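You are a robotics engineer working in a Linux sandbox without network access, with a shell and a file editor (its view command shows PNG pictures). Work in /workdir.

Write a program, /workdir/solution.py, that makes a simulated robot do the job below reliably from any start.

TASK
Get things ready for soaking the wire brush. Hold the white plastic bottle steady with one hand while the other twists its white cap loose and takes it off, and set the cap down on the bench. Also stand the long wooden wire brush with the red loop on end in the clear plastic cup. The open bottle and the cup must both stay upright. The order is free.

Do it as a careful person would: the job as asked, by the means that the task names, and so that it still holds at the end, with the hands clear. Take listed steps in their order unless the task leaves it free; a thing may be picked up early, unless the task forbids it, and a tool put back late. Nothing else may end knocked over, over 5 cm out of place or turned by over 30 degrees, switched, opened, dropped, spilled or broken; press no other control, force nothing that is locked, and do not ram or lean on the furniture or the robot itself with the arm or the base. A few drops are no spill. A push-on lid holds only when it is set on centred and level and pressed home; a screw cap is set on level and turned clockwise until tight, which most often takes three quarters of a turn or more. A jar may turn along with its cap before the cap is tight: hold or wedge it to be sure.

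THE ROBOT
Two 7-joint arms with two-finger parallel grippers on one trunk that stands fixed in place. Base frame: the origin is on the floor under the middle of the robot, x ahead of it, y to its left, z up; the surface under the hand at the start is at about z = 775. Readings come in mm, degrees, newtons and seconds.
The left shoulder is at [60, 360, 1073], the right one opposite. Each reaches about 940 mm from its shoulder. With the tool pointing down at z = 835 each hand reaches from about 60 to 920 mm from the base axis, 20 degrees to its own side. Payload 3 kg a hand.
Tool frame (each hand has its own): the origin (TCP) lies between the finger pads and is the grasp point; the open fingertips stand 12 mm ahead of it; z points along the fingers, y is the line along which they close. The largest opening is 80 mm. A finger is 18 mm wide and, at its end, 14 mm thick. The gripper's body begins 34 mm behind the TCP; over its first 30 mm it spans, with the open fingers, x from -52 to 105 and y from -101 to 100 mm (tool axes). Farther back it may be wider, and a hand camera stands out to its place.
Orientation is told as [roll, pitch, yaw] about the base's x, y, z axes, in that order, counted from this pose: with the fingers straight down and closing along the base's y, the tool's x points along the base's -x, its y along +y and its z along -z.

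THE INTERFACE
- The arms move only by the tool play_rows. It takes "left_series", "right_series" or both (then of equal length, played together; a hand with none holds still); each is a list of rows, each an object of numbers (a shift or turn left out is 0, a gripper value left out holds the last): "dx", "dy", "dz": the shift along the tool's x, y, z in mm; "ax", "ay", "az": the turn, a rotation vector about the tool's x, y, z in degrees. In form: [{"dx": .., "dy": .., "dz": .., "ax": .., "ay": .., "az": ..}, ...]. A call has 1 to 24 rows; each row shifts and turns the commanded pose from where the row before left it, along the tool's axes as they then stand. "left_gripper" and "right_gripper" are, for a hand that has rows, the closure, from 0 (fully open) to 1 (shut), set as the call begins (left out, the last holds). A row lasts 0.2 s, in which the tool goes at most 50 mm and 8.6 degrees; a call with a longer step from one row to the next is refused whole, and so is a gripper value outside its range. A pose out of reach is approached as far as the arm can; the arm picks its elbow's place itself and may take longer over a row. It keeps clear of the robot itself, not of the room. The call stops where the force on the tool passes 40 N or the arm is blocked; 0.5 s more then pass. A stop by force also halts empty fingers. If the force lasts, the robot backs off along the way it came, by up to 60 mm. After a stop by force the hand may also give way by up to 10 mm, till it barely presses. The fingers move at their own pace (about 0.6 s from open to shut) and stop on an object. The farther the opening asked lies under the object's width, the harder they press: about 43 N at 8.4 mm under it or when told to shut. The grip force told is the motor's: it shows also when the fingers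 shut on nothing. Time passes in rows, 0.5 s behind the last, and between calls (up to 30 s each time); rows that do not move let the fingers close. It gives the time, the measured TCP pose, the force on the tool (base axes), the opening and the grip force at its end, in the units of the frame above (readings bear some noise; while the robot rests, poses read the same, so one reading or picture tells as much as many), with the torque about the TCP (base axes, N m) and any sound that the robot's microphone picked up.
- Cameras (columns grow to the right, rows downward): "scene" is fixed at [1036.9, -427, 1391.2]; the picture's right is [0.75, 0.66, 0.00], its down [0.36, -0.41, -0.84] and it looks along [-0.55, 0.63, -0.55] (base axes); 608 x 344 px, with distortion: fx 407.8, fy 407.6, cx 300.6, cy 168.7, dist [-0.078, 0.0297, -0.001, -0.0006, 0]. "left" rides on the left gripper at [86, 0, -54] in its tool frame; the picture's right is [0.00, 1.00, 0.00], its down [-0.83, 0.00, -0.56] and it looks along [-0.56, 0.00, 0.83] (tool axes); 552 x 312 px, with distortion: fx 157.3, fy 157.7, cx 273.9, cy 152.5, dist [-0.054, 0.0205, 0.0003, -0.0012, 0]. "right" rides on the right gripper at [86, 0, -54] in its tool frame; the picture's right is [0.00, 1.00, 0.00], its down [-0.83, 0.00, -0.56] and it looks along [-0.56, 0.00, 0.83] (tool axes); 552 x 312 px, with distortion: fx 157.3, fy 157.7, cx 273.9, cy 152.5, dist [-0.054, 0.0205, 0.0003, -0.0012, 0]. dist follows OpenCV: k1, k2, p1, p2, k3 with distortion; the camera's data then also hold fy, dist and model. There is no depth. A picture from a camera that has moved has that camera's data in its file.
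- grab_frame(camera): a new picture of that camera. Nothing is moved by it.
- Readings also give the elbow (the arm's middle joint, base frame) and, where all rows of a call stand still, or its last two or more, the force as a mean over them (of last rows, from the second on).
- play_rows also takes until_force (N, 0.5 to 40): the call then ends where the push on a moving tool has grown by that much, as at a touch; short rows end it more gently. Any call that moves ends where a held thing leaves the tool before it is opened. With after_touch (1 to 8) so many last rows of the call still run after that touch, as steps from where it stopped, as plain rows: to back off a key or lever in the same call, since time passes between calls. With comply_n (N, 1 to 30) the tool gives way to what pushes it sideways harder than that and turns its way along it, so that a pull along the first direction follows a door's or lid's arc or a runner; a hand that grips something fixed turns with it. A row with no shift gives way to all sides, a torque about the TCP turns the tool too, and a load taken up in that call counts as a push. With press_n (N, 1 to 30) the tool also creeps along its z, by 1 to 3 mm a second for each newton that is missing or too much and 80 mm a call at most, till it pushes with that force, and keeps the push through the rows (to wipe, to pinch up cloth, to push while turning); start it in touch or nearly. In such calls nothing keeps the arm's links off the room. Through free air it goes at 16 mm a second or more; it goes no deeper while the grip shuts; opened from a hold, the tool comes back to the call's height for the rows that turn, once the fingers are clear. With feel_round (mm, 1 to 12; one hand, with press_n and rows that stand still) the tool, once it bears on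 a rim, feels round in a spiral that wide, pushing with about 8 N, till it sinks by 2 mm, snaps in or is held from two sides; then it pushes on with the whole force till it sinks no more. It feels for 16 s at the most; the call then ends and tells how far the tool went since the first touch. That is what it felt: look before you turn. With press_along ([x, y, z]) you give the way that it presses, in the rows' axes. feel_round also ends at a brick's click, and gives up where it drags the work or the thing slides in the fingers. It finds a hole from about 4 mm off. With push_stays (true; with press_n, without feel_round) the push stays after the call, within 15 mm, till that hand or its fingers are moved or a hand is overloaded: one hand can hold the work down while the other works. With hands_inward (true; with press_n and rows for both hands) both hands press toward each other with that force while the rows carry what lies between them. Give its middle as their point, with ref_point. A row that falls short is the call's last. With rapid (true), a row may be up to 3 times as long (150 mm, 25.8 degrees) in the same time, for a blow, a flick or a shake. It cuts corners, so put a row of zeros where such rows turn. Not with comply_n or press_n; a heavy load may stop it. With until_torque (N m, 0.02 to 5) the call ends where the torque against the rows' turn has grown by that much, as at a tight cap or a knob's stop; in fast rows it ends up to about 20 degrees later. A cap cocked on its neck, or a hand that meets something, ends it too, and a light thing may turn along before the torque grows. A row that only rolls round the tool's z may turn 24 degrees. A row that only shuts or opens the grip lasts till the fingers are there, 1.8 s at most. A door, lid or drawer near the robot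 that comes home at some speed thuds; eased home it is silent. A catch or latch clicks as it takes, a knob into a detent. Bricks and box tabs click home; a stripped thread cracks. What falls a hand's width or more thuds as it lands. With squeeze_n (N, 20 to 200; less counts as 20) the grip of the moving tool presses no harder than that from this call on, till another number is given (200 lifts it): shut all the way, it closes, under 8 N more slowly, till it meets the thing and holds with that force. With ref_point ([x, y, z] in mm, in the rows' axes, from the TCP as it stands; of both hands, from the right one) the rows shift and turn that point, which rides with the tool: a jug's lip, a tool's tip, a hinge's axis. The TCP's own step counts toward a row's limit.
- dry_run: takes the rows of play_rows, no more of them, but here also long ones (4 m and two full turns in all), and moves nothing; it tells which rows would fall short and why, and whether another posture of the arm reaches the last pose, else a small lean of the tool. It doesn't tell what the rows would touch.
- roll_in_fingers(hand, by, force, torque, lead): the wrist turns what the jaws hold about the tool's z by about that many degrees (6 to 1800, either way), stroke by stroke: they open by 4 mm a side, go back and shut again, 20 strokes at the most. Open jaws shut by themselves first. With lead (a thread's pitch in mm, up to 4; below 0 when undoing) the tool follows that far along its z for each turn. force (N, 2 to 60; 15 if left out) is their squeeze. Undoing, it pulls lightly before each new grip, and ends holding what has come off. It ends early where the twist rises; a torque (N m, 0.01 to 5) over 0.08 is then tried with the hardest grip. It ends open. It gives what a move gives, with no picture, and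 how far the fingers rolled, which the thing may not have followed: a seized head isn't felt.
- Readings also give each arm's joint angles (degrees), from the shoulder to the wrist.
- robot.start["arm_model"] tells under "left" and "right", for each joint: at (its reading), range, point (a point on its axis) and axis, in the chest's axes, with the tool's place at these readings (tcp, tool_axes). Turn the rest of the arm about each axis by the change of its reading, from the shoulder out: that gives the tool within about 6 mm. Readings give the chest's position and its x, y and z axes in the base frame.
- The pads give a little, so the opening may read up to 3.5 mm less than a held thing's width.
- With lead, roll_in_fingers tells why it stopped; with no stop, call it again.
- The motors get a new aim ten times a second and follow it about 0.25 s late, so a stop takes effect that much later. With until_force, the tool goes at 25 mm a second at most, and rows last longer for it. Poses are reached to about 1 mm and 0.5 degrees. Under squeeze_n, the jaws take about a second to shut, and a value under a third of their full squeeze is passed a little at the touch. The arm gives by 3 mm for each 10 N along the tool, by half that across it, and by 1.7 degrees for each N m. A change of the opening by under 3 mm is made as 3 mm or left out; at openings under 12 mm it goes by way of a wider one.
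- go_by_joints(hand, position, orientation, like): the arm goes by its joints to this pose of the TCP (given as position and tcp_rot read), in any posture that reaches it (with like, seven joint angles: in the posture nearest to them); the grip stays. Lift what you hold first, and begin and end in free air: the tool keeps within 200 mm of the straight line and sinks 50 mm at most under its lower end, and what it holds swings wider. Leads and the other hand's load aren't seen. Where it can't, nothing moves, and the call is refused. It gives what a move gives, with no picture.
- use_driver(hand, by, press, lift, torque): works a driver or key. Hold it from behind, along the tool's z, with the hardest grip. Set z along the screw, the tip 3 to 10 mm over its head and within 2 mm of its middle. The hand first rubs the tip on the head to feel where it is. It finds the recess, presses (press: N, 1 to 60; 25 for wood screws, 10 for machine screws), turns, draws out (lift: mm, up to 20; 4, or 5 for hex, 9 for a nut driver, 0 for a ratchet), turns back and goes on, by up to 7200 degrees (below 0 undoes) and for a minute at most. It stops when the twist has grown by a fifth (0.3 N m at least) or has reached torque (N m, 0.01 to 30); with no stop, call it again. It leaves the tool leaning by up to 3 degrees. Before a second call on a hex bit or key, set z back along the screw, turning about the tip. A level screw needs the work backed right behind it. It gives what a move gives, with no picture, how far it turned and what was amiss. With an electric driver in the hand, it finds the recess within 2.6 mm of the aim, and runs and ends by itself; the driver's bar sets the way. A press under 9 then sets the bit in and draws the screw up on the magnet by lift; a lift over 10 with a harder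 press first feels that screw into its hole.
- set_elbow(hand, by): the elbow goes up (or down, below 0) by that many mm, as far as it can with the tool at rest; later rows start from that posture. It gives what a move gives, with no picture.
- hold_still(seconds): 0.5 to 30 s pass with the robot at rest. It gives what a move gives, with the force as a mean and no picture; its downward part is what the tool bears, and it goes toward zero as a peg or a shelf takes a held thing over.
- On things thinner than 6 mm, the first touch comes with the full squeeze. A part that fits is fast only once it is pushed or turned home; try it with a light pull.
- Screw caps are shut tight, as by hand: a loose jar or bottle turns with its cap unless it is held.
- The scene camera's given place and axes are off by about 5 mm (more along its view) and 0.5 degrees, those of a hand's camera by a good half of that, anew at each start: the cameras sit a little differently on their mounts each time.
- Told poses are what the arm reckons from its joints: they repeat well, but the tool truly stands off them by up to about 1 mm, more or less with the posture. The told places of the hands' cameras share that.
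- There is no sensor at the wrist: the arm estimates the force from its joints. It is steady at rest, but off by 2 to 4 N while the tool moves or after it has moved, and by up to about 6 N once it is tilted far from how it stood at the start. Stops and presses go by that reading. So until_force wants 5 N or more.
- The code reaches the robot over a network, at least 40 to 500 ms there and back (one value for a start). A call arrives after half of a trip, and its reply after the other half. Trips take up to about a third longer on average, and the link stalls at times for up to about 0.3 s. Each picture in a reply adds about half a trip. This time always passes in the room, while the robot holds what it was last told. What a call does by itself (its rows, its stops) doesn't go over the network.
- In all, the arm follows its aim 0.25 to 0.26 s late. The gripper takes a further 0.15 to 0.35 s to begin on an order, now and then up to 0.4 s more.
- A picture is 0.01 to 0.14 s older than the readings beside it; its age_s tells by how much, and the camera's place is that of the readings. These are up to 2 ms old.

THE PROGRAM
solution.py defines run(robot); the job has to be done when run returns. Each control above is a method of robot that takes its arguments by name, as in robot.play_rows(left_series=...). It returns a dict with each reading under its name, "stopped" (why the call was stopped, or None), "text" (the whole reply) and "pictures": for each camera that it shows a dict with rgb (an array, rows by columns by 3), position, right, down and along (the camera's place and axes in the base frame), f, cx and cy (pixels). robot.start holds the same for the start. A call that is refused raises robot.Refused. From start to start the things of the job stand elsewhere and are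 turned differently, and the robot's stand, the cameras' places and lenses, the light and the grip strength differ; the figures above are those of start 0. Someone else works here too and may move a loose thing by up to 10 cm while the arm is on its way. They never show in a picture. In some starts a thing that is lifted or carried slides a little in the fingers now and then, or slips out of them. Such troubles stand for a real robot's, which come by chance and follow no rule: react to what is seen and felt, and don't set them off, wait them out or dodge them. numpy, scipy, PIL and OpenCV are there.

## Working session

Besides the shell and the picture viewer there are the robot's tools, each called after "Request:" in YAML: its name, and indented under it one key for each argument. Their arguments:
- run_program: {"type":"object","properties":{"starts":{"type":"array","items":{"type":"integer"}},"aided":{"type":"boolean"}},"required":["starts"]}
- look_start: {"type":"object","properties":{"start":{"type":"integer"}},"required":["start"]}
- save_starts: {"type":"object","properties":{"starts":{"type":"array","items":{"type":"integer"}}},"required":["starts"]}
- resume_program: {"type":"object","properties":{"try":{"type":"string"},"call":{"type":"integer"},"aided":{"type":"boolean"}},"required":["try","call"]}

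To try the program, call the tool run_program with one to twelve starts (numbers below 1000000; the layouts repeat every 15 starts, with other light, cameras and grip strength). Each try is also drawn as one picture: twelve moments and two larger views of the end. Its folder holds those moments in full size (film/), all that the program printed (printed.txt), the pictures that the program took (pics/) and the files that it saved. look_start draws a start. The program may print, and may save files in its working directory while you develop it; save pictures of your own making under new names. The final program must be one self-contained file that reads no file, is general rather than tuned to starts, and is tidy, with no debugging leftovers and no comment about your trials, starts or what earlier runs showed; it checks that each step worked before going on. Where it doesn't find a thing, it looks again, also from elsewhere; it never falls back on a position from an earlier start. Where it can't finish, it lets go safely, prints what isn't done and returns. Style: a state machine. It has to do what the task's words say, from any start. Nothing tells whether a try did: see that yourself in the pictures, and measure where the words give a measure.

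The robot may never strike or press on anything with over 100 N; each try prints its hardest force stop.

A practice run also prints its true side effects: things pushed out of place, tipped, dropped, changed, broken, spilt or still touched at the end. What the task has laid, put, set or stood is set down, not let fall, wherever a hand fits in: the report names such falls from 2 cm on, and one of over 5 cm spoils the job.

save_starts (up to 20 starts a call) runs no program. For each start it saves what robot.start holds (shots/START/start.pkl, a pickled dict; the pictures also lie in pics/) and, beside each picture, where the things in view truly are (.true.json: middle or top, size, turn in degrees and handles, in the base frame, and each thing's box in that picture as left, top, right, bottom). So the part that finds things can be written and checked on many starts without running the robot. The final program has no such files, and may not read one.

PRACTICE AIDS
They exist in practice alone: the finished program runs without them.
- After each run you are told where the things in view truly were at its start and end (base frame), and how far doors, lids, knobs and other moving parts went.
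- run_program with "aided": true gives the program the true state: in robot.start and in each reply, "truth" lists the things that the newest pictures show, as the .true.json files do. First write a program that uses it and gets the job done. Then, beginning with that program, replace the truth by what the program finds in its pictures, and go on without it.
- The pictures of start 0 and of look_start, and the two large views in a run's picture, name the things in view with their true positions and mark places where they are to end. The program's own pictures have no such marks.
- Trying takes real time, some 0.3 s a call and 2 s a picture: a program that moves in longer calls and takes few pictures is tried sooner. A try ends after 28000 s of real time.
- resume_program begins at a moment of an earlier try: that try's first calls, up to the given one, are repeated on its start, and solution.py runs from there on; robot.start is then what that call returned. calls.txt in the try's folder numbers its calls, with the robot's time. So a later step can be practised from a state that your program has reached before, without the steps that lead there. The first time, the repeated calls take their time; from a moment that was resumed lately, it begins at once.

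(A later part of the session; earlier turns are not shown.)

```bash
cd /workdir && cat src/00* src/10_geometry.py src/20_view.py src/30_round.py 2>/dev/null
```

```text
"""Open the white bottle with two hands and stand the wire brush in the clear cup.

Units are mm, degrees and newtons; places are in the robot's base frame.
"""
import itertools
from collections import Counter, namedtuple
from enum import Enum, auto

import cv2
import numpy as np
from scipy import ndimage
from scipy.interpolate import CubicSpline
from scipy.spatial import cKDTree
from scipy.spatial.transform import Rotation

BENCH = 775.0
BENCH_MIDDLE, BENCH_SPAN = np.array([660.0, 0.0, BENCH]), 400  # the square that is searched
UP = np.array([0.0, 0.0, 1.0])
DOWN = np.diag([-1.0, 1.0, -1.0])  # tool axes with the fingers straight down
TRUNK_RADIUS = 40.0
SIDE = {"left": 1, "right": -1}


# ---------------------------------------------------------------- geometry

Pose = namedtuple("Pose", "p R")


def turn(axis, degrees):
    """Rotation matrices about a unit vector, or about "x", "y" or "z"."""
    if isinstance(axis, str):
        axis = np.eye(3)["xyz".index(axis)]
    return Rotation.from_rotvec(np.radians(np.asarray(degrees, float))[..., None] * axis).as_matrix()


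def angle_between(Ra, Rb):
    return np.degrees(Rotation.from_matrix(Ra.T @ Rb).magnitude())


def place(pose, points):
    return np.asarray(points, float) @ pose.R.T + pose.p


def compose(a, b):
    return Pose(place(a, b.p), a.R @ b.R)


def inverse(pose):
    return Pose(-pose.R.T @ pose.p, pose.R.T)


def shifted(pose, by):
    return Pose(pose.p + by, pose.R)


def raised(pose, by):
    return shifted(pose, by * UP)


def at_height(xy, z):
    return np.array([xy[0], xy[1], z], float)


def heading(degrees):
    return turn("z", degrees)[..., 0]


def distance(a, b):
    return float(np.linalg.norm(np.asarray(a)[:2] - np.asarray(b)[:2]))


def ring(radius, z, count=48):
    return radius * heading(np.linspace(0, 360, count, endpoint=False)) + z * UP


def box_points(low, high, step):
    """Points on the faces of a box."""
    axes = [np.linspace(a, b, max(2, int(np.ceil((b - a) / step)) + 1)) for a, b in zip(low, high)]
    grid = np.stack(np.meshgrid(*axes, indexing="ij"), -1).reshape(-1, 3)
    return grid[(np.isclose(grid, low) | np.isclose(grid, high)).any(1)]


# ---------------------------------------------------------------- pictures

def blur(image, sigma):
    return cv2.GaussianBlur(image, (0, 0), sigma)


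def ramp(value, low, high):
    return np.clip((value - low) / (high - low), 0, 1).astype(np.float32)


def sample(image, uv):
    """Bilinear values of an image at any array of pixel places."""
    flat = np.asarray(uv, np.float32).reshape(-1, 2)
    count = len(flat)
    flat = np.pad(flat, ((0, -count % 1024), (0, 0))).reshape(-1, 1024, 2)
    values = cv2.remap(image, flat, None, cv2.INTER_LINEAR, borderMode=cv2.BORDER_CONSTANT)
    return values.reshape(-1, *image.shape[2:])[:count].reshape(uv.shape[:-1] + image.shape[2:])


def convex_mask(shape, corners):
    """A mask of the convex hull of these (column, row) places."""
    mask = np.zeros(shape, np.uint8)
    if len(corners):
        hull = cv2.convexHull(np.round(np.clip(corners, -1e4, 1e4) * 8).astype(np.int32))
        cv2.fillConvexPoly(mask, hull, 1, shift=3)
    return mask > 0


class View:
    """A picture, its camera and the colour cues drawn from it."""

    def __init__(self, picture, tool=None, gap=None, mount_error=np.zeros(3)):
        self.tool, self.gap = tool, gap
        self.origin = np.array(picture["position"], float)
        self.axes = Rotation.from_matrix([picture[k] for k in ("right", "down", "along")]).as_matrix()
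        self.focal = np.array([picture["f"], picture.get("fy", picture["f"])])
        self.centre = np.array([picture["cx"], picture["cy"]])
        self.dist = np.array(picture.get("dist", np.zeros(5)), float)
        self.log_rgb = np.log(blur(np.asarray(picture["rgb"], np.float32), 0.6) + 12)
        self.light = self.log_rgb.mean(2)
        self.open = np.ones(self.light.shape, np.float32)
        if tool is not None:
            self.origin = self.origin + tool.R @ mount_error
            self._mask_hand()
        self.open[:2] = self.open[-2:] = self.open[:, :2] = self.open[:, -2:] = 0
        self._read_colours()

    def _mask_hand(self):
        half = self.gap / 2
        parts = [((-20, -95, -60), (21, 95, -33))]
        for s in (1, -1):
            parts += [((-10, s * half, -7), (10, s * (half + 15), 13)),
                      ((-11, s * (half + 8), -34), (11, s * (half + 28), -5))]
        for a, b in parts:
            uv = self.project(place(self.tool, box_points(np.minimum(a, b), np.maximum(a, b), 12)))
            self.open[convex_mask(self.open.shape, uv)] = 0

    def hide(self, spheres):
        """Leave out what these spheres (x, y, z, radius) cover; those of no radius outline one body."""
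        balls, body = spheres[spheres[:, 3] > 0], spheres[spheres[:, 3] == 0, :3]
        round_shape = np.vstack([ring(1, 0, 8), ring(0.7, 0.7, 6), ring(0.7, -0.7, 6), UP, -UP])
        for points in [ball[:3] + (ball[3] + 5) * round_shape for ball in balls] + [body]:
            ahead = (points - self.origin) @ self.axes[2] > 20
            self.open[convex_mask(self.open.shape, self.project(points[ahead]))] = 0

    def _read_colours(self):
        """Cues are judged against the wood in the same picture, which cancels the light."""
        r, g, b = self.log_rgb.transpose(2, 0, 1)
        warmth, rosy = r - b, r - g
        wood = (warmth > 0.3) & (warmth < 1.1) & (rosy > 0.15 * warmth) & (rosy < 0.55 * warmth)
        wood &= (self.open > 0) & (self.light > np.percentile(self.light, 50))
        wood_warmth = np.percentile(warmth[wood], 65) if wood.sum() > 500 else 0.6
        wood_light = np.median(self.light[wood]) if wood.sum() > 500 else 5.1
        self.warmth = warmth / wood_warmth
        self.shade = self.light - wood_light
        tint = 3 * (g - 0.55 * r - 0.45 * b)
        self.pallor = 1 - np.sqrt(self.warmth ** 2 + tint ** 2 + np.minimum(self.shade + 0.1, 0) ** 2)
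        self.pallor = np.maximum(self.pallor, -0.2).astype(np.float32)
        self.white = ramp(self.pallor, 0.5, 0.75)
        self.dark = ramp(self.shade, -0.5, -0.8)
        self.red = ramp(rosy - 0.3 * np.maximum(g - b, 0), 0.2, 0.6)
        self.yellow = ramp(g - b - 1.5 * np.abs(rosy), 0.3, 0.7)
        self.wood = (ramp(self.warmth, 0.5, 0.65) * ramp(self.shade, -0.8, -0.6)
                     * (1 - self.red) * (1 - self.yellow))

    def detail(self, points):
        """Pixels to the mm at these points."""
        return self.focal[0] / np.maximum(np.linalg.norm(points - self.origin, axis=-1), 50)

    def project(self, points):
        q = (np.asarray(points, float) - self.origin) @ self.axes.T
        x, y = (np.clip(q[..., i] / np.maximum(q[..., 2], 1.0), -4, 4) for i in (0, 1))
        k1, k2, p1, p2, k3 = self.dist
        r2 = x * x + y * y
        gain = 1 + r2 * (k1 + r2 * (k2 + r2 * k3))
        u = x * gain + 2 * p1 * x * y + p2 * (r2 + 2 * x * x)
        v = y * gain + p1 * (r2 + 2 * y * y) + 2 * p2 * x * y
        return np.stack([u, v], -1) * self.focal + self.centre

    def read(self, cue, points):
        """A cue at these points, and whether the camera has them in its picture."""
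        uv = self.project(points)
        return sample(getattr(self, cue), uv), sample(self.open, uv) > 0.99


def find_mount_error(views):
    """How far a hand camera sits off its told place, from the dark pads on the white fingers."""
    along = np.linspace(0.1, 0.9, 9)[:, None]
    corner, tip, heel = np.array([[9.6, 8.7, -5.5], [9.6, 8.7, 12.0], [-7.9, 8.7, -5.5]])
    seam = np.vstack([corner + along * (tip - corner), corner + along * (heel - corner)])

    def contrast(errors):
        total = 0
        for view, s in itertools.product(views, (1, -1)):
            points = (seam + [0, view.gap / 2, 0]) * [1, s, 1] - errors[:, None]
            uv = view.project(place(view.tool, points))
            bright = np.exp(view.light)
            outer, inner = (sample(bright, uv + [k * s * 1.5, 0]) for k in (1, -1))
            total = total + ((outer - inner) / (np.mean(outer + inner, 1, keepdims=True) + 20)).mean(1)
        return total / (2 * len(views))

    best = np.zeros(3)
    for span, count in ((7.0, 21), (1.0, 11), (0.25, 11)):
        steps = np.linspace(-span, span, count)
        errors = best + np.array(list(itertools.product(steps, repeat=3)))
        scores = contrast(errors)
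        best = errors[scores.argmax()]
    return best, scores.max()


def mean_cue(views, cue, points):
    """A cue at these points, averaged over the views that show them; near views count more."""
    total = weights = 0
    for view in views:
        values, seen = view.read(cue, points)
        weight = seen * view.detail(points) ** 2
        total, weights = total + weight * values, weights + weight
    return (total / (weights + 0.01)).astype(np.float32)

# ---------------------------------------------------------------- finding round things

# parts: convex profiles as (radius, height over the foot); contrast: its pallor against the bench
Round = namedtuple("Round", "name parts contrast")
BOTTLE_BODY = [(37.5, 1), (37.5, 97), (14, 137)]
BOTTLE = Round("bottle", [BOTTLE_BODY, [(17, 145), (17, 161)]], 0.5)
OPEN_BOTTLE = Round("bottle", [BOTTLE_BODY, [(14, 143), (14, 158)]], 0.5)
CUP = Round("cup", [[(29, 1), (39, 110)]], 0.2)
CAP = Round("cap", [[(17, 1), (17, 16)]], 0.5)


def outline(view, feet, profile, per_leg):
    """Closed pixel outlines of a convex round body that stands on each of these feet."""
    radius, height = np.array(profile, float).T
    away = view.origin - feet
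    reach = np.hypot(away[:, :1], away[:, 1:2]) + 1e-6
    over = away[:, 2:] - height
    slope = -np.diff(radius) / np.diff(height)
    graze = np.arccos(np.clip((radius[:-1] - slope * over[:, :-1]) / reach, -1, 1))
    corners = np.hstack([np.pi * (over[:, :1] < 0), graze, np.pi * (over[:, -1:] > 0)])
    nodes = np.arange(2 * len(radius))
    steps = np.linspace(0, nodes[-1], nodes[-1] * per_leg + 1)
    blend = np.maximum(1 - np.abs(np.r_[steps[:0:-1], steps] - nodes[:, None]), 0)
    angle = np.repeat(corners, 2, 1)[:, 1:-1] @ blend * np.r_[-np.ones(len(steps) - 1), np.ones(len(steps))]
    angle += np.arctan2(away[:, 1:2], away[:, :1])
    r, z = np.repeat(radius, 2) @ blend, np.repeat(height, 2) @ blend
    return view.project(feet[:, None] + np.stack([r * np.cos(angle), r * np.sin(angle), z + 0 * angle], -1))


def outline_score(views, thing, feet, spread, per_leg):
    """How well the thing's outline parts pale from less pale, about 0 to 1, at each foot."""
    found = seen = 0
    for view in views:
        gap = np.maximum(spread * view.detail(feet + 60 * UP), 1.3)
        uv = np.concatenate([np.stack([o[:, :-1], o[:, 1:]]) for o in
                             (outline(view, feet, part, per_leg) for part in thing.parts)], 2)
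        middle, edge = uv.mean(0), uv[1] - uv[0]
        length = np.linalg.norm(edge, axis=-1) + 1e-6
        outward = edge[..., ::-1] * [-1, 1] * (gap[:, None] / length)[..., None]
        step = sample(view.pallor, middle - outward) - sample(view.pallor, middle + outward)
        weight = length / length.sum(1, keepdims=True) * (sample(view.open, middle + outward) > 0.99)
        found = found + (weight * np.tanh(step / thing.contrast)).sum(1)
        seen = seen + weight.sum(1)
    return found / (seen + 0.3)


def square_grid(centre, span, step):
    steps = np.arange(-span, span + step / 2, step)
    return centre + np.array([(x, y, 0) for x in steps for y in steps])


def refine_round(views, thing, foot):
    for span, step, spread in ((10, 2.5, 3.5), (3, 0.75, 0), (1, 0.25, 0)):
        feet = square_grid(foot, span, step)
        scores = outline_score(views, thing, feet, spread, 14)
        foot = feet[scores.argmax()]
    return foot, scores.max()


def peaks(points, scores, count, apart):
    """Indices of the best points that keep a distance from each other."""
    scores, picked = scores.copy(), []
    while len(picked) < count and np.isfinite(scores).any():
        picked.append(scores.argmax())
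        scores[np.linalg.norm(points - points[picked[-1]], axis=1) < apart] = -np.inf
    return picked


def find_round(views, thing, feet):
    """The best foot point for a round thing near any of these, and its score."""
    if not len(feet):
        return None, 0.0
    scores = outline_score(views, thing, feet, 7, 6)
    return max((refine_round(views, thing, feet[i]) for i in peaks(feet, scores, 4, 25)), key=lambda f: f[1])
```

```bash
cd /workdir && cat src/40_brush.py src/50_room.py
```

```text
# ---------------------------------------------------------------- finding the brush

# The brush's own frame: x runs from its middle to the bristle end, z is up as it lies.
BRUSH_TIP = np.array([104.0, -5.0, 7.0])
KNOT = np.array([-24.6, 12.1, 15.0])
LABEL = np.array([4.0, 3.4, 13.0])
LOOP = CubicSpline(np.arange(11), [
    (-30.7, 8.8, 15.8), (-45.9, 2.8, 15.8), (-62, 1.5, 15.3), (-74.8, 1.3, 14.2), (-83.3, 1.3, 13.8),
    (-90.2, -2.6, 11.8), (-91, -11.2, 7.5), (-80, -16.6, 4.5), (-64.1, -15.4, 7.3), (-49, -7.9, 14),
    (-29.8, 6.3, 14.9)])
BRUSH_SHAPE = np.vstack([box_points((-104, -6, 1), (104, 8, 13), 16), box_points((45, -21, 1), (95, -6, 13), 25),
                         LOOP(np.arange(11)), KNOT + ring(6, 3, 4)])


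def brush_marks():
    """For each colour cue, points on the brush that show it (weight over 0) or don't."""
    t = np.linspace(0, 10, 41)
    cord, beside = LOOP(t), np.cross(LOOP(t, 1), UP)
    beside *= 6 / np.linalg.norm(beside, axis=1, keepdims=True)
    red = np.vstack([cord, KNOT + ring(3.5, 0, 8)])
    bare = np.vstack([cord + beside, cord - beside, KNOT + ring(10, 0, 12)])
    bare = bare[cKDTree(red[:, :2]).query(bare[:, :2])[0] > 5.5]
    yellow = LABEL + [(x, y, 0) for x in (-7, -3.5, 0, 3.5, 7) for y in (-3.5, 0, 3.5)]
    border = LABEL + np.array([(x, y, 0) for x in (-7, 0, 7) for y in (-8, 8)]
                              + [(x, y, 0) for x in (-12, 12) for y in (-3.5, 0, 3.5)])

    def weighted(inside, outside, share):
        return np.vstack([inside, outside]), share * np.r_[np.full(len(inside), 1 / len(inside)),
                                                           np.full(len(outside), -0.7 / len(outside))]

    return {"red": weighted(red, bare, 0.65), "yellow": weighted(yellow, border, 0.35)}


BRUSH_MARKS = brush_marks()


def fit_brush(views, guess, pivot, scatter):
    """The brush pose near a guess that best shows its red loop and yellow label, and its score.

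    scatter is how far it may be off, as shifts along and turns about its axes through pivot.
    """
    random = np.random.default_rng(0)
    scatter = np.array(scatter, float)
    mean, shape = np.zeros(6), np.eye(6)
    for softness in (3, 3, 2, 2, 1.5, 1, 0.5, 0.5, 0, 0, 0, 0):
        tries = mean + np.vstack([np.zeros(6), random.normal(size=(900, 6))]) @ shape.T
        R = guess.R @ Rotation.from_rotvec(tries[:, 3:] * scatter[3:], degrees=True).as_matrix()
        p = place(guess, pivot + tries[:, :3] * scatter[:3]) - R @ pivot
        found = seen = 0
        for view, (cue, (points, weights)) in itertools.product(views, BRUSH_MARKS.items()):
            uv = view.project(points @ R.transpose(0, 2, 1) + p[:, None])
            detail = view.detail(place(guess, KNOT))
            picture = blur(getattr(view, cue) * view.open, max(softness * detail, 0.4))
            found = found + detail ** 2 * sample(picture, uv) @ weights
            seen = seen + detail ** 2 * (0.1 + sample(view.open, uv[0])) @ np.maximum(weights, 0)
        scores = found / seen
        order = np.argsort(0.004 * scores.max() * (tries ** 2).sum(1) - scores)[:50]
        mean = tries[order].mean(0)
        shape = np.linalg.cholesky(0.7 * np.cov(tries[order].T) + 0.3 * shape @ shape.T)
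    return Pose(p[order[0]], R[order[0]]), scores[order[0]]


def find_brush(views, centre, span, room):
    """The best pose of the brush lying on the bench round this centre, and its score."""
    step, pivot = 3.0, np.array([-40.0, 0, 13])
    cells = square_grid(at_height(centre, BENCH + pivot[2]), span + 60, step)
    size = int(round(np.sqrt(len(cells))))
    plans = {cue: blur(mean_cue(views, cue, cells).reshape(size, size), 0.7) for cue in BRUSH_MARKS}
    yaws = np.arange(0, 360, 6)
    scores = np.zeros((len(yaws), size, size), np.float32)
    for (i, yaw), (cue, (points, weights)) in itertools.product(enumerate(yaws), BRUSH_MARKS.items()):
        pattern = np.zeros((45, 45), np.float32)
        spots = np.round((points - pivot) @ turn("z", yaw).T / step).astype(int) + 22
        np.add.at(pattern, (spots[:, 0], spots[:, 1]), weights)
        scores[i] += cv2.filter2D(plans[cue], -1, pattern, borderType=cv2.BORDER_CONSTANT)
    best_yaw = yaws[scores.argmax(0).ravel()]
    fits = []
    for i in peaks(cells, scores.max(0).ravel() * (room.top(cells) < BENCH + 50), 3, 30):
        R = turn("z", best_yaw[i])
        fits.append(fit_brush(views, Pose(cells[i] - R @ pivot, R), pivot, (4, 4, 0, 0, 0, 5)))
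    return max(fits, key=lambda fit: fit[1])


def loop_shows_over(views, cup):
    """Whether the views agree on something red in the air over the cup's rim."""
    points = np.vstack([square_grid(at_height(cup, z), 66, 3) for z in range(894, 966, 4)])
    return bool(mean_cue(views, "red", points).max() > 0.5)

# ---------------------------------------------------------------- what stands in the way

def cylinder(foot, radius, top):
    return at_height(foot, 0) + np.vstack([ring(radius, BENCH, 24), ring(radius, top, 24)])


class Room:
    """A height map of what stands on the bench, apart from the things of the job."""

    CELL = 5.0
    CORNER = np.array([150.0, -650.0, BENCH])
    SHAPE = (200, 260, 50)
    SPOOL_TOP, CANISTER_TOP, LID_TOP = 841.0, 827.0, 917.0
    # boxes round the middle of the dryer's lid: x from, x to, half width, top
    DRYER = ((-125, 125, 125, 921), (-132, 142, 126, 842), (142, 166, 126, 827), (166, 182, 126, 807),
             (120, 168, 52, 896))

    def __init__(self, views):
        self.views = views
        index = np.stack(np.meshgrid(*map(np.arange, self.SHAPE[:2]), [0], indexing="ij"), -1)[:, :, 0]
        self.cells = self.CORNER + self.CELL * index
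        self.wood = mean_cue(views, "wood", self.cells) > 0.5
        self.bench = self._hull(self.cells[ndimage.binary_opening(self.wood, np.ones((8, 8)))])
        self.solids = self._dryer() + self._spools()
        self.height = self._heights(self.solids)
        self.open_bench = (self.bench & (self.height == BENCH)).astype(np.float32)
        self.field = self.free = None

    def finish(self, things):
        """Add the small clutter; things are the solids that the job's own things take up."""
        theirs = self._heights(things) > BENCH
        self.solids += [can for can in self._canisters() if not (self._hull(can) & theirs).any()]
        self.height = np.maximum(self._heights(self.solids), self._carve(self.solids + things))
        solid = self.height[..., None] > BENCH + self.CELL * (np.arange(self.SHAPE[2]) + 0.1)
        self.field = ndimage.distance_transform_edt(~solid).astype(np.float32) * self.CELL - self.CELL / 2
        self.free = ndimage.distance_transform_edt((self.wood | theirs) & (self.height == BENCH)) * self.CELL

    def is_open_bench(self, points):
        """Whether these points are on the bench and outside the dryer and the spools."""
        return self._look_up(self.open_bench, points) > 0.5

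    def top(self, points):
        return self._look_up(self.height, points)

    def bare_round(self, points):
        """How far the bench is bare round these points."""
        return self._look_up(self.free, points)

    def clearance(self, points):
        return self._look_up(self.field, points)

    def _look_up(self, table, points):
        index = np.moveaxis((points - self.CORNER) / self.CELL, -1, 0)[:table.ndim]
        return ndimage.map_coordinates(table, index, order=1, mode="nearest")

    def _hull(self, points):
        return convex_mask(self.SHAPE[:2], (points - self.CORNER)[:, 1::-1] / self.CELL)

    def _heights(self, solids):
        height = np.full(self.SHAPE[:2], BENCH)
        for solid in solids:
            height = np.maximum(height, self._hull(solid) * solid[:, 2].max())
        return height

    def _level(self, z):
        return self.cells + (z - BENCH) * UP

    def _in_all(self, cue, z, wanted=True):
        """Cells of a level where no view speaks against the cue, or against its absence."""
        values, seen = np.array([view.read(cue, self._level(z)) for view in self.views]).transpose(1, 0, 2, 3)
        return (((values > 0.5) == wanted) | (seen == 0)).all(0) & (seen.sum(0) > 0)

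    def _dryer(self):
        lid = (self._in_all("wood", self.LID_TOP, wanted=False) & self.bench).astype(np.float32)
        offsets = np.moveaxis(np.mgrid[-42:43, -42:43], 0, -1) * self.CELL
        fits = []
        for yaw in np.arange(-44, 45, 2):
            reach = np.abs(offsets @ turn("z", yaw)[:2, :2]).max(-1)
            inside, outside = reach < 122, (reach > 122) & (reach < 145)
            scores = cv2.filter2D(lid, -1, inside / inside.sum() - 0.5 * outside / outside.sum())
            fits.append((scores.max(), yaw, scores.argmax()))
        score, yaw, cell = max(fits)
        pose = Pose(at_height(self.cells.reshape(-1, 3)[cell], 0), turn("z", yaw))
        return [place(pose, box_points((low, -half, BENCH), (high, half, top), 60))
                for low, high, half, top in self.DRYER if score > 0.5]

    def _cylinders(self, inner, outer, mark, radius, top):
        """Round things with a disc of radius mark on top, where one cue lies inside another."""
        reach = np.hypot(*np.mgrid[-12:13, -12:13]) * self.CELL
        disc, rim = reach < mark - 4, (reach > mark + 6) & (reach < mark + 18)
        inside, outside = (cv2.filter2D(cue, -1, k / k.sum()) for cue, k in ((inner, disc), (outer, rim)))
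        scores = np.where(self.bench & (inside > 0.6) & (outside > 0.6), inside + outside, -np.inf)
        points = self.cells.reshape(-1, 3)
        return [cylinder(points[i], radius, top) for i in peaks(points, scores.ravel(), 16, 1.75 * radius)]

    def _spools(self):
        hub, card = (mean_cue(self.views, cue, self._level(self.SPOOL_TOP)) for cue in ("dark", "wood"))
        return self._cylinders(hub, card, 27, 101, self.SPOOL_TOP)

    def _canisters(self):
        white = self._in_all("white", self.CANISTER_TOP).astype(np.float32)
        return self._cylinders(white, 1 - white, 22, 24, self.CANISTER_TOP)

    def _carve(self, solids):
        """Whatever hides the wood from every camera and is none of these solids."""
        unknown = []
        for view in self.views:
            known = sum(convex_mask(view.open.shape, view.project(solid)) for solid in solids) > 0
            unknown.append(view.open * ~ndimage.binary_dilation(known, iterations=3))
        height = np.full(self.SHAPE[:2], BENCH)
        standing = ndimage.binary_erosion(self.bench, iterations=3)
        for z in np.arange(BENCH + 4, 855, 8):
            witnesses = sum(sample(mask, view.project(self._level(z))) for view, mask in zip(self.views, unknown))
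            standing &= self._in_all("wood", z, wanted=False) & (witnesses > 1.5)
            height[standing] = z + 4
        return ndimage.grey_dilation(ndimage.grey_opening(height, 2), 3)


class Scene:
    """The room and where the things of the job are; a thing that is nowhere on the bench is None."""

    def __init__(self, room, bottle=None, cup=None, brush=None, cap=None, brush_in_cup=False):
        self.room, self.bottle, self.cup, self.brush, self.cap = room, bottle, cup, brush, cap
        self.brush_in_cup = brush_in_cup

    def changed(self, **places):
        return Scene(**{**vars(self), **places})

    def _posts(self):
        """Upright cylinders: name, foot, radius, bottom, top."""
        posts = [("bottle", self.bottle, *size) for size in ((38, BENCH, 885), (28, 885, 905), (18, 905, 937))]
        posts += [("cup", self.cup, *size) for size in ((34, BENCH, 820), (40, 820, 886))]
        posts += [("cup", self.cup, 75, 886, 990)] * self.brush_in_cup + [("cap", self.cap, 18, BENCH, 792)]
        return [post for post in posts if post[1] is not None]

    def solids(self):
        brush = [] if self.brush is None else [place(self.brush, BRUSH_SHAPE)]
        return brush + [cylinder(foot, radius, top) for _, foot, radius, _, top in self._posts()]

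    def clearance(self, points, skip=()):
        """How far these points are from everything but the bench top and the things named in skip."""
        gaps = [self.room.clearance(points), np.hypot(points[..., 0], points[..., 1]) - TRUNK_RADIUS]
        for name, foot, radius, bottom, top in self._posts():
            if name not in skip:
                out = np.linalg.norm((points - foot)[..., :2], axis=-1) - radius
                gaps.append(np.hypot(np.maximum(out, 0), points[..., 2] - np.clip(points[..., 2], bottom, top)))
        if self.brush is not None and "brush" not in skip:
            local = (points - self.brush.p) @ self.brush.R
            gaps.append(np.linalg.norm(np.maximum(np.abs(local - [0, 0, 10]) - [104, 20, 11], 0), axis=-1))
        return np.minimum.reduce(gaps)
```

```bash
cd /workdir && cat src/60_arm.py src/65_plan.py
```

```text
# ---------------------------------------------------------------- the arms' shape and reach

HAND_CAMERA = np.array([86.0, 0.0, -54.0])


def as_spheres(points):
    return np.c_[points, np.zeros(len(points))]


def hand_body():
    """Spheres (x, y, z, radius) that cover the hand without its fingers, in its tool frame."""
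    boxes = [((-21, -101, -40), (21, 101, -34)), ((-31, -101, -100), (31, 101, -55)),
             ((-52, -17, -80), (-31, 17, -42)), ((76, -13, -80), (106, 13, -48))]
    lumps = [(0, 0, -135, 50), (0, 0, -175, 48), (0, -62, -128, 28), (0, 80, -115, 22), (55, 0, -82, 12)]
    return np.vstack([as_spheres(box_points(low, high, 22)) for low, high in boxes] + [lumps])


def hand_fingers(gap):
    finger = np.vstack([box_points((-9, gap / 2, -6), (9, gap / 2 + 14, 12), 20),
                        box_points((-10, gap / 2 + 8, -34), (10, gap / 2 + 26, -15), 20)])
    return as_spheres(np.vstack([finger, finger * [1, -1, 1]]))


class Arm:
    """Kinematics of one arm, for many postures at once."""

    WRIST_BACK, WRIST_OFFSET, FULL_STRETCH = 207.0, 88.0, 712.0
    RADII = np.array([70, 70, 65, 62, 58, 50, 50, 55, 52, 48])

    def __init__(self, start, side):
        model = start["arm_model"][side]
        chest = Pose(np.array(start["chest position"], float), np.array(start["chest axes"], float).T)
        self.side = side
        self.zero = np.array(model["at"])
        self.low, self.high = np.array(model["range"]).T
        self.points = place(chest, model["point"])
        self.axes = np.array(model["axis"]) @ chest.R.T
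        self.axes /= np.linalg.norm(self.axes, axis=1, keepdims=True)
        self.tool = compose(chest, Pose(model["tcp"], Rotation.from_matrix(model["tool_axes"]).as_matrix().T))
        self.seeds = np.array([(swing, 20, twist, 110, roll, 60, spin) for swing, twist in ((20, 0), (80, -50))
                               for roll in (-110, 0, 110) for spin in (-150, -45, 60)], float)

    def forward(self, q):
        """Tool poses, and a point on each joint's axis and that axis."""
        R, shift = np.tile(np.eye(3), (len(q), 1, 1)), np.zeros((len(q), 3))
        points, axes = np.empty((2, len(q), 7, 3))
        for j in range(7):
            points[:, j], axes[:, j] = R @ self.points[j] + shift, R @ self.axes[j]
            R = R @ turn(self.axes[j], q[:, j] - self.zero[j])
            shift = points[:, j] - R @ self.points[j]
        return Pose(R @ self.tool.p + shift, R @ self.tool.R), points, axes

    def solve(self, goal, q, steps):
        """Postures near q that reach the goals, kept off the joints' ends, and whether they do."""
        for left in range(steps, -1, -1):
            tool, points, axes = self.forward(q)
            miss = np.hstack([(goal.p - tool.p) / 300,
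                              Rotation.from_matrix(goal.R @ tool.R.transpose(0, 2, 1)).as_rotvec()])
            if left == 0:
                return q, np.linalg.norm(miss, axis=1) < 0.008
            Jt = np.concatenate([np.cross(axes, tool.p[:, None] - points) / 300, axes], 2)
            J = Jt.transpose(0, 2, 1)
            ease = (np.maximum(self.low + 35 - q, 0) - np.maximum(q - self.high + 35, 0)) * 0.005 * (left > 3)
            change = ease + (Jt @ np.linalg.solve(J @ Jt + 1e-3 * np.eye(6),
                                                  miss[..., None] - J @ ease[..., None]))[..., 0]
            change *= np.minimum(1, 0.35 / (np.abs(change).max(1, keepdims=True) + 1e-9))
            q = np.clip(q + np.degrees(change), self.low, self.high)

    def leeway(self, q):
        return np.minimum(q - self.low, self.high - q).min(-1)

    def links(self, q):
        """Middles of the spheres (RADII) that cover the arm from the elbow to the wrist."""
        tool, points, axes = self.forward(q)
        elbow, wrist, across, back = points[:, 3], points[:, 4], axes[:, 5], -tool.R[:, :, 2]
        fore = [elbow + t * (wrist - elbow) + out * across
                for t, out in ((0, 0), (0.2, 0), (0.4, 0), (0.6, 35), (0.8, 70), (1, 80), (1, 0))]
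        return np.stack([points[:, 2], *fore, tool.p + self.WRIST_BACK * back,
                         tool.p + (self.WRIST_BACK + 35) * back], 1)

    def spheres(self, q, gap):
        """Spheres (x, y, z, radius) that cover the arm and its hand in one posture."""
        q, shape = np.atleast_2d(q), np.vstack([hand_body(), hand_fingers(gap)])
        tool = self.forward(q)[0]
        hand = np.c_[shape[:, :3] @ tool.R[0].T + tool.p[0], shape[:, 3]]
        return np.vstack([np.c_[self.links(q)[0], self.RADII], hand])

    def slack(self, pose):
        """How much of the arm's length is to spare at a tool pose."""
        x, y, z = ((self.points[0] - pose.p) @ pose.R).T
        return self.FULL_STRETCH - np.hypot(np.hypot(x, y) - self.WRIST_OFFSET, z + self.WRIST_BACK)

    def gate(self, pose, height):
        """The pose at a height over this one, drawn in toward the shoulder until it is well in reach."""
        gate = Pose(at_height(pose.p, max(height, pose.p[2])), pose.R)
        inward = at_height(self.points[0] - pose.p, 0)
        for _ in range(30):
            if self.slack(gate) > 45:
                break
            gate = shifted(gate, 15 * inward / np.linalg.norm(inward))
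        return gate

# ---------------------------------------------------------------- planning

HIGH, HIGH_WITH_BRUSH = 1100.0, 1180.0  # heights from which a hand may swing round freely
HOLD_HEIGHT, HOLD_TILT, HOLD_SHORT = 868.0, 20.0, 8.0
CAP_GRIP_HEIGHT, CAP_BELOW_TCP, CAP_LIFT = 934.0, 14.0, 35.0
STROKE = 70.0
CAP_OPENING, BRUSH_OPENING, PASS_OPENING = 48.0, 42.0, 56.0
BRUSH_LEAN = 14.0
LOOP_GRIP = -76.0  # where along the brush the fingers close square on its loop end

Route = namedtuple("Route", "arm opening poses postures merit")


def between(a, b, share):
    swing = Rotation.from_matrix(a.R.T @ b.R).as_rotvec()
    return Pose(a.p + share * (b.p - a.p), a.R @ Rotation.from_rotvec(share * swing).as_matrix())


def stacked(poses):
    return Pose(np.array([pose.p for pose in poses]), np.array([pose.R for pose in poses]))


def sphere_gaps(middles, radii, others):
    """For each row of spheres, the least gap to the other spheres."""
    gaps = np.full(middles.shape[:-1], np.inf)
    for radius in np.unique(others[:, 3]):
        tree = cKDTree(others[others[:, 3] == radius, :3])
        gaps = np.minimum(gaps, tree.query(middles, distance_upper_bound=radius + 130)[0] - radius)
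    return (gaps - radii).min(-1)


def find_routes(scene, arms, paths, gap, skip=(), least=5.0, height=HIGH, posture=None, other=None, limit=240):
    """Yield routes along these (merit, poses) paths that are free and in reach, the better ones first.

    A route begins at a gate at the given height, or else from a given posture. The fingers may
    touch the bench and the brush, and the hand the things named in skip; other holds the spheres
    of the other arm.
    """
    body, fingers = hand_body(), hand_fingers(gap)

    def room_round(middles, radii, skip):
        gaps = (scene.clearance(middles, skip) - radii).min(-1)
        return gaps if other is None else np.minimum(gaps, sphere_gaps(middles, radii, other))

    def room_over_bench(middles, radii):
        return np.minimum(room_round(middles, radii, skip), (middles[..., 2] - radii).min(-1) - BENCH + 4)

    def room_for_hand(tools):
        bulk, tips = (part[:, :3] @ tools.R.transpose(0, 2, 1) + tools.p[:, None] for part in (body, fingers))
        return np.minimum(room_over_bench(bulk, body[:, 3]), room_round(tips, 0, {*skip, "brush"}))

    def follow(arm, chosen):
        ways = [poses if posture is not None else [arm.gate(poses[0], height), *poses] for _, poses in chosen]
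        seeds = arm.seeds if posture is None else np.atleast_2d(posture)
        q, good, steps = np.tile(seeds, (len(ways), 1)), np.arange(len(ways) * len(seeds)), 40
        room, leeway, postures = np.full(len(q), 30.0), np.full(len(q), 30.0), []
        for leg, share in [(0, 0)] + list(itertools.product(range(len(ways[0]) - 1), (0.25, 0.5, 0.75, 1))):
            tools = stacked([between(way[leg], way[leg + 1], share) for way in ways])
            which = good // len(seeds)
            q[good], reached = arm.solve(Pose(tools.p[which], tools.R[which]), q[good], steps)
            room[good] = np.minimum.reduce([room[good], room_for_hand(tools)[which],
                                            room_over_bench(arm.links(q[good]), arm.RADII)])
            leeway[good] = np.minimum(leeway[good], arm.leeway(q[good]))
            good, steps = good[reached & (room[good] > least) & (leeway[good] > 5)], 8
            if not len(good):
                return []
            if share in (0, 1):
                postures.append(q.copy())
        elbow = arm.links(q[good])[:, 1, 2]
        merits = room[good] + 0.6 * leeway[good] + np.minimum(elbow - 1250, 0) / 15
        best = {i // len(seeds): (i, merit) for merit, i in sorted(zip(merits, good))}
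        return [Route(arm, gap, ways[k], [at[i] for at in postures], merit + chosen[k][0])
                for k, (i, merit) in best.items()]

    if not paths:
        return
    room = room_for_hand(stacked([poses[-1] for _, poses in paths]))
    order = np.argsort([-merit - min(gap, 30) for (merit, _), gap in zip(paths, room)])
    queues = [[paths[i] for i in order if room[i] > least and all(arm.slack(pose) > 8 for pose in paths[i][1])][:limit]
              for arm in arms]
    for first in range(0, limit, 24):
        routes = [route for arm, queue in zip(arms, queues) if queue[first:]
                  for route in follow(arm, queue[first:first + 24])]
        yield from sorted(routes, key=lambda route: -route.merit)[:6]


def pointing_down(yaw):
    return turn("z", yaw) @ DOWN


def yaw_of(pose):
    """The heading of a tool whose fingers close level."""
    return np.degrees(np.arctan2(-pose.R[0, 1], pose.R[1, 1]))


def watch_routes(scene, arm, start, posture, target, screen, other):
    """Routes, clear of the spheres other, to poses from which the camera sees a target past the spheres screen."""
    paths = []
    for spot, height, yaw in itertools.product(square_grid(target, 320, 80), (1090, 1200), range(-90, 91, 45)):
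        pose = Pose(at_height(spot, height), pointing_down(yaw))
        camera = place(pose, HAND_CAMERA)
        back, aside, below = (target - camera) @ pose.R * [-1, 1, 1]
        if 0.1 * below < back < 0.85 * below and abs(aside) < below and arm.slack(pose) > 20:
            paths.append((-0.15 * np.linalg.norm(target - camera) - 0.1 * abs(yaw), [start, pose], camera))
    sight = np.linspace([camera for _, _, camera in paths], target, 14, axis=1)[:, :-2]
    clear = np.minimum(sphere_gaps(sight, 0, screen), 60 + np.minimum(scene.clearance(sight).min(1), 10))
    paths = [(merit + min(gap, 70), poses) for (merit, poses, _), gap in zip(paths, clear) if gap > 10]
    return find_routes(scene, [arm], paths, 80, least=25, posture=posture, other=other)


# ---------------------------------------------------------------- planning for the bottle

def hold_path(bottle, yaw):
    """Poses that bring the fingers round the bottle's body from the side, the camera underneath."""
    ahead = heading(yaw)
    hold = Pose(at_height(bottle, HOLD_HEIGHT) - HOLD_SHORT * ahead, turn("z", yaw) @ turn("y", HOLD_TILT - 90) @ DOWN)
    return [shifted(hold, 55 * UP - 80 * ahead), shifted(hold, -30 * ahead), hold]


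def twist_path(bottle, yaw):
    """Poses over the cap and at the beginning and end of a stroke round it."""
    cap = at_height(bottle, CAP_GRIP_HEIGHT)
    begin, end = (Pose(cap, pointing_down(yaw + way * STROKE / 2)) for way in (-1, 1))
    return [raised(begin, 45), begin, end]


def cap_routes(scene, arm, start, posture, other=None, home=None):
    """Routes that carry the cap from a pose in the air to a bare spot, off the bottle's way home."""
    scene = scene.changed(cap=None)
    spots = square_grid(at_height(start.p, BENCH), 300, 20)
    bare = np.minimum(scene.room.bare_round(spots), scene.clearance(spots + 10 * UP))
    for foot in np.linspace(scene.bottle, scene.bottle if home is None else home, 8):
        bare = np.minimum(bare, np.linalg.norm(spots - foot, axis=1) - 40)
    paths = []
    for (spot, room), swing in itertools.product(zip(spots[bare > 38], bare[bare > 38]), range(-150, 151, 30)):
        down = Pose(spot + CAP_BELOW_TCP * UP, turn("z", swing) @ start.R)
        merit = 0.4 * min(room, 80) - 0.08 * distance(spot, start.p) - 0.03 * abs(swing)
        paths.append((merit, [start, Pose(at_height(spot, start.p[2]), down.R), down]))
    return find_routes(scene, [arm], paths, CAP_OPENING, least=12, posture=posture, other=other, limit=480)


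def opening_plans(scene, arms, home, least=10):
    """Yield routes for holding the bottle and for twisting its cap, after which the cap can be set down."""
    paths = [(0, hold_path(scene.bottle, yaw)) for yaw in range(-110, 111, 5)]
    for hold in itertools.islice(find_routes(scene, arms, paths, 80, {"bottle"}, least), 8):
        arm = next(arm for arm in arms if arm is not hold.arm)
        holder = hold.arm.spheres(hold.postures[-1], 76)
        twists = [(0, twist_path(scene.bottle, yaw_of(hold.poses[-1]) + flip)) for flip in (0, 180)]
        for twist in find_routes(scene, [arm], twists, CAP_OPENING, {"bottle"}, least=0, other=holder):
            if any(cap_routes(scene, arm, raised(twist.poses[-1], CAP_LIFT), twist.postures[-1], holder, home)):
                yield hold, twist


def bottle_routes(scene, arms, to):
    """Routes that take the bottle by its top and carry it just over the bench."""
    line = np.linspace(scene.bottle, to, 12) + 12 * UP
    gaps = scene.clearance(line, {"bottle"})
    if scene.room.bare_round(line[-1:])[0] < 44 or gaps[-1] < 44 or gaps.min() < min(gaps[0] - 1, 44):
        return iter(())
    paths = []
    for yaw in range(-180, 180, 20):
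        take, put = (Pose(at_height(foot, CAP_GRIP_HEIGHT - 1), pointing_down(yaw)) for foot in (scene.bottle, to))
        paths.append((-0.03 * abs(yaw), [raised(take, 70), take, put, raised(put, 70)]))
    return find_routes(scene, arms, paths, CAP_OPENING, {"bottle"}, least=8)


def room_making_routes(scene, arms, home):
    """Yield routes that carry the bottle to where there is room to open it, the nearest places first."""
    for radius, count, least in ((33, 12, 18), (33, 24, 14), (65, 14, 18), (100, 18, 18), (145, 24, 16), (200, 24, 14)):
        found = []
        for foot in home + ring(radius, 0, count):
            for route in itertools.islice(bottle_routes(scene, arms, foot), 1):
                for hold, _ in itertools.islice(opening_plans(scene.changed(bottle=foot), arms, home, least), 1):
                    found.append(route._replace(merit=hold.merit))
        yield from sorted(found, key=lambda route: -route.merit)


def homing_routes(scene, arms, home):
    """Yield routes that carry the bottle back to where it stood, or else near it."""
    for foot in (home, *(home + ring(15, 0, 8)), *(home + ring(30, 0, 12))):
        yield from bottle_routes(scene, arms, foot)


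# ---------------------------------------------------------------- planning for the brush

def stick_point(along):
    """The middle of what the fingers close on at a place along the brush."""
    return np.array([along, np.interp(along, (-92, -78, -30, 30, 70), (-4, -6, 3, 3, -8)), 8.0])


def held_at(grip):
    """Where along the brush the fingers are; grip is the brush's pose in the tool frame."""
    return inverse(grip).p[0]


def grasp_on(brush, along, tilt, skew=0, flip=0):
    """The tool pose that takes the brush across its stick.

    The fingers lean toward the bristles by tilt; without flip the camera is on that side.
    """
    return compose(brush, Pose(stick_point(along), turn("z", skew) @ turn("y", -tilt) @ pointing_down(180 + flip)))


def fingers_reach(R, opening, way):
    """How far the fingertips stand out from the TCP in a direction."""
    x, y, z = way @ R
    return 9 * abs(x) + (opening / 2 + 14) * abs(y) + max(12 * z, -8 * z)


def over_bench(pose, opening, gap):
    """The pose raised or lowered until the fingertips keep this gap from the bench."""
    return Pose(at_height(pose.p, BENCH + gap + fingers_reach(pose.R, opening, -UP)), pose.R)


def turned_about(pose, pivot, degrees):
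    return Pose(pivot + turn("z", degrees) @ (pose.p - pivot), turn("z", degrees) @ pose.R)


def room_round_brush(scene, brush):
    return scene.clearance(place(brush, BRUSH_SHAPE), {"brush"}).min()


def stand_path(cup, grip, yaw, lean_to):
    """Poses that lower the brush, held as grip tells, into the cup, leaning, and then draw the hand back."""
    along = grip.R[:, 0]
    across = np.cross([0, 1, 0], along) / np.linalg.norm(np.cross([0, 1, 0], along))
    upright = np.c_[-UP, heading(yaw), heading(yaw - 90)] @ np.c_[along, across, np.cross(along, across)].T
    R = turn(heading(yaw + lean_to + 90), BRUSH_LEAN) @ upright
    tip = at_height(cup, BENCH + 5) - 7 * heading(yaw + lean_to)
    inside = Pose(tip - R @ place(grip, BRUSH_TIP), R)
    over = raised(inside, 130)
    return [shifted(over, 30 * UP - 100 * R[:, 2] * [1, 1, 0]), over, inside, shifted(inside, -60 * R[:, 2])]


def stand_routes(scene, arm, grip):
    paths = [(-0.15 * min(abs(lean_to), 180 - abs(lean_to)), stand_path(scene.cup, grip, yaw, lean_to))
             for yaw in range(-180, 180, 12) for lean_to in range(-135, 181, 45) if held_at(grip) < -45]
    return find_routes(scene.changed(brush=None), [arm], paths, BRUSH_OPENING, (), 12, HIGH_WITH_BRUSH)


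def pass_plans(scene, giver, taker, grip):
    """Yield routes on which one hand offers the brush in the air and the other takes its free end."""
    by_loop, side = held_at(grip) > -30, SIDE[giver.side]
    offers = []
    for x, swing, slope in itertools.product((480, 580), (60, 90, 120), (0, 20, 40)):
        lie = turn("z", side * swing) @ turn("y", slope) if by_loop else turn("z", -side * swing) @ turn("y", -slope)
        offer = compose(Pose(np.array([x, 0, 1090.0]), lie), inverse(grip))
        back = shifted(offer, -70 * offer.R[:, 2])
        offers.append((0, [shifted(back, [0, side * 120, 0]), back, offer]))
    air = scene.changed(brush=None)
    for offer in find_routes(air, [giver], offers, BRUSH_OPENING, (), 25, HIGH_WITH_BRUSH):
        brush = compose(offer.poses[-1], grip)
        other = np.vstack([giver.spheres(q, BRUSH_OPENING) for q in offer.postures[-3:]])
        grasps = ([grasp_on(brush, LOOP_GRIP - 3, tilt) for tilt in (70, 90, 110)] if by_loop else
                  [grasp_on(brush, 30, tilt) for tilt in (0, -20, -40)])
        paths = [(-3 * i, [shifted(grasp, -back * grasp.R[:, 2]) for back in (170, 80, 0)])
                 for i, grasp in enumerate(grasps)]
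        for take in find_routes(air, [taker], paths, PASS_OPENING, (), 15, HIGH_WITH_BRUSH, other=other):
            if not by_loop or any(stand_routes(scene, taker, compose(inverse(take.poses[-1]), brush))):
                yield offer, take


def take_routes(scene, arms, least):
    """Yield routes that take the lying brush: first those that lead straight to the cup, then by way of a pass."""
    now = room_round_brush(scene, scene.brush)
    for direct, alongs, skews, flips in ((True, (LOOP_GRIP, LOOP_GRIP - 6, LOOP_GRIP + 6), (0, -5, 5), (0,)),
                                         (False, (14, -2, 30, 70), (0, -6, 6, -12, 12), (0, 180)),
                                         (False, (LOOP_GRIP,), (0, -5, 5), (0, 180))):
        paths = []
        for along, skew in itertools.product(alongs, skews):
            squared = turned_about(scene.brush, place(scene.brush, stick_point(along)), skew)
            if room_round_brush(scene, squared) < min(now - 2, 8):
                continue
            for tilt, flip in itertools.product(range(-8 if direct else -40, 41, 4), flips):
                grasp = over_bench(grasp_on(scene.brush, along, tilt, skew, flip), BRUSH_OPENING, 2.0)
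                merit = -0.8 * abs(skew) - 0.1 * abs(along - alongs[0]) - 0.2 * abs(tilt - 24 * direct)
                paths.append((merit, [raised(grasp, 100), grasp]))
        routes = find_routes(scene, arms, paths, BRUSH_OPENING, (), least, HIGH_WITH_BRUSH)
        for route in itertools.islice(routes, 6):
            grip = compose(inverse(route.poses[-1]), scene.brush)
            taker = next(arm for arm in arms if arm is not route.arm)
            if any(stand_routes(scene, route.arm, grip) if direct else pass_plans(scene, route.arm, taker, grip)):
                yield route


def pushes(brush):
    """Yield ways to push the brush sideways: merit, opening, place touched, direction, hand yaws, outcome.

    Spread fingers round its middle steer it. Shut fingers at one end swing it about the other.
    """
    places = ((25, 10, 48), (2, -4, 48), (-84, 7, 0), (-84, -19, 0), (-60, 7, 0), (-60, -18, 0), (78, 4, 0),
              (78, -22, 0))
    for way, (along, edge, opening) in itertools.product((30, 50, 70, 95), places):
        spot, push = place(brush, [along, edge, 0]), -np.sign(edge) * brush.R[:, 1]
        swings = (0, -0.25, 0.25, -0.5, 0.5) if opening else (-np.degrees(np.sign(edge * along) / (abs(along) + 68)),)
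        for swing in way * np.array(swings):
            pushed = shifted(turned_about(brush, spot, swing), way * push)
            yaws = (90, -90) if opening else range(0, 360, 30)
            yield -0.1 * way - 0.2 * abs(swing), opening, spot, push, yaws, pushed


def push_routes(scene, arms, least):
    """Yield routes on which the fingertips push the brush to where it can be taken."""
    brush, found = scene.brush, []
    now = room_round_brush(scene, brush)
    for merit, opening, spot, push, yaws, pushed in pushes(brush):
        room = min(room_round_brush(scene, between(brush, pushed, share)) for share in (0.25, 0.5, 0.75, 1))
        if room < min(now - 2, 8) or scene.room.bare_round(place(pushed, [[-40, 0, 0], [40, 0, 0]])).min() < 5:
            continue
        paths, motion = [], compose(pushed, inverse(brush))
        for yaw, tilt, roll in itertools.product(yaws, range(-30, 31, 10), (0,) if opening else (0, -14, 14)):
            R = brush.R @ turn("z", yaw) @ turn("y", -tilt) @ turn("x", roll) @ DOWN
            touch = over_bench(Pose(spot - fingers_reach(R, opening, push) * push, R), opening, 3.0)
            begin = shifted(touch, -7 * push)
            paths.append((-0.2 * (abs(tilt) + abs(roll)), [raised(begin, 100), begin, compose(motion, touch)]))
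        for route in itertools.islice(find_routes(scene, arms, paths, opening, (), 0.7 * least), 1):
            for take in itertools.islice(take_routes(scene.changed(brush=pushed), arms, least + 3), 1):
                found.append(route._replace(merit=merit + route.merit + take.merit))
    yield from sorted(found, key=lambda route: -route.merit)
```

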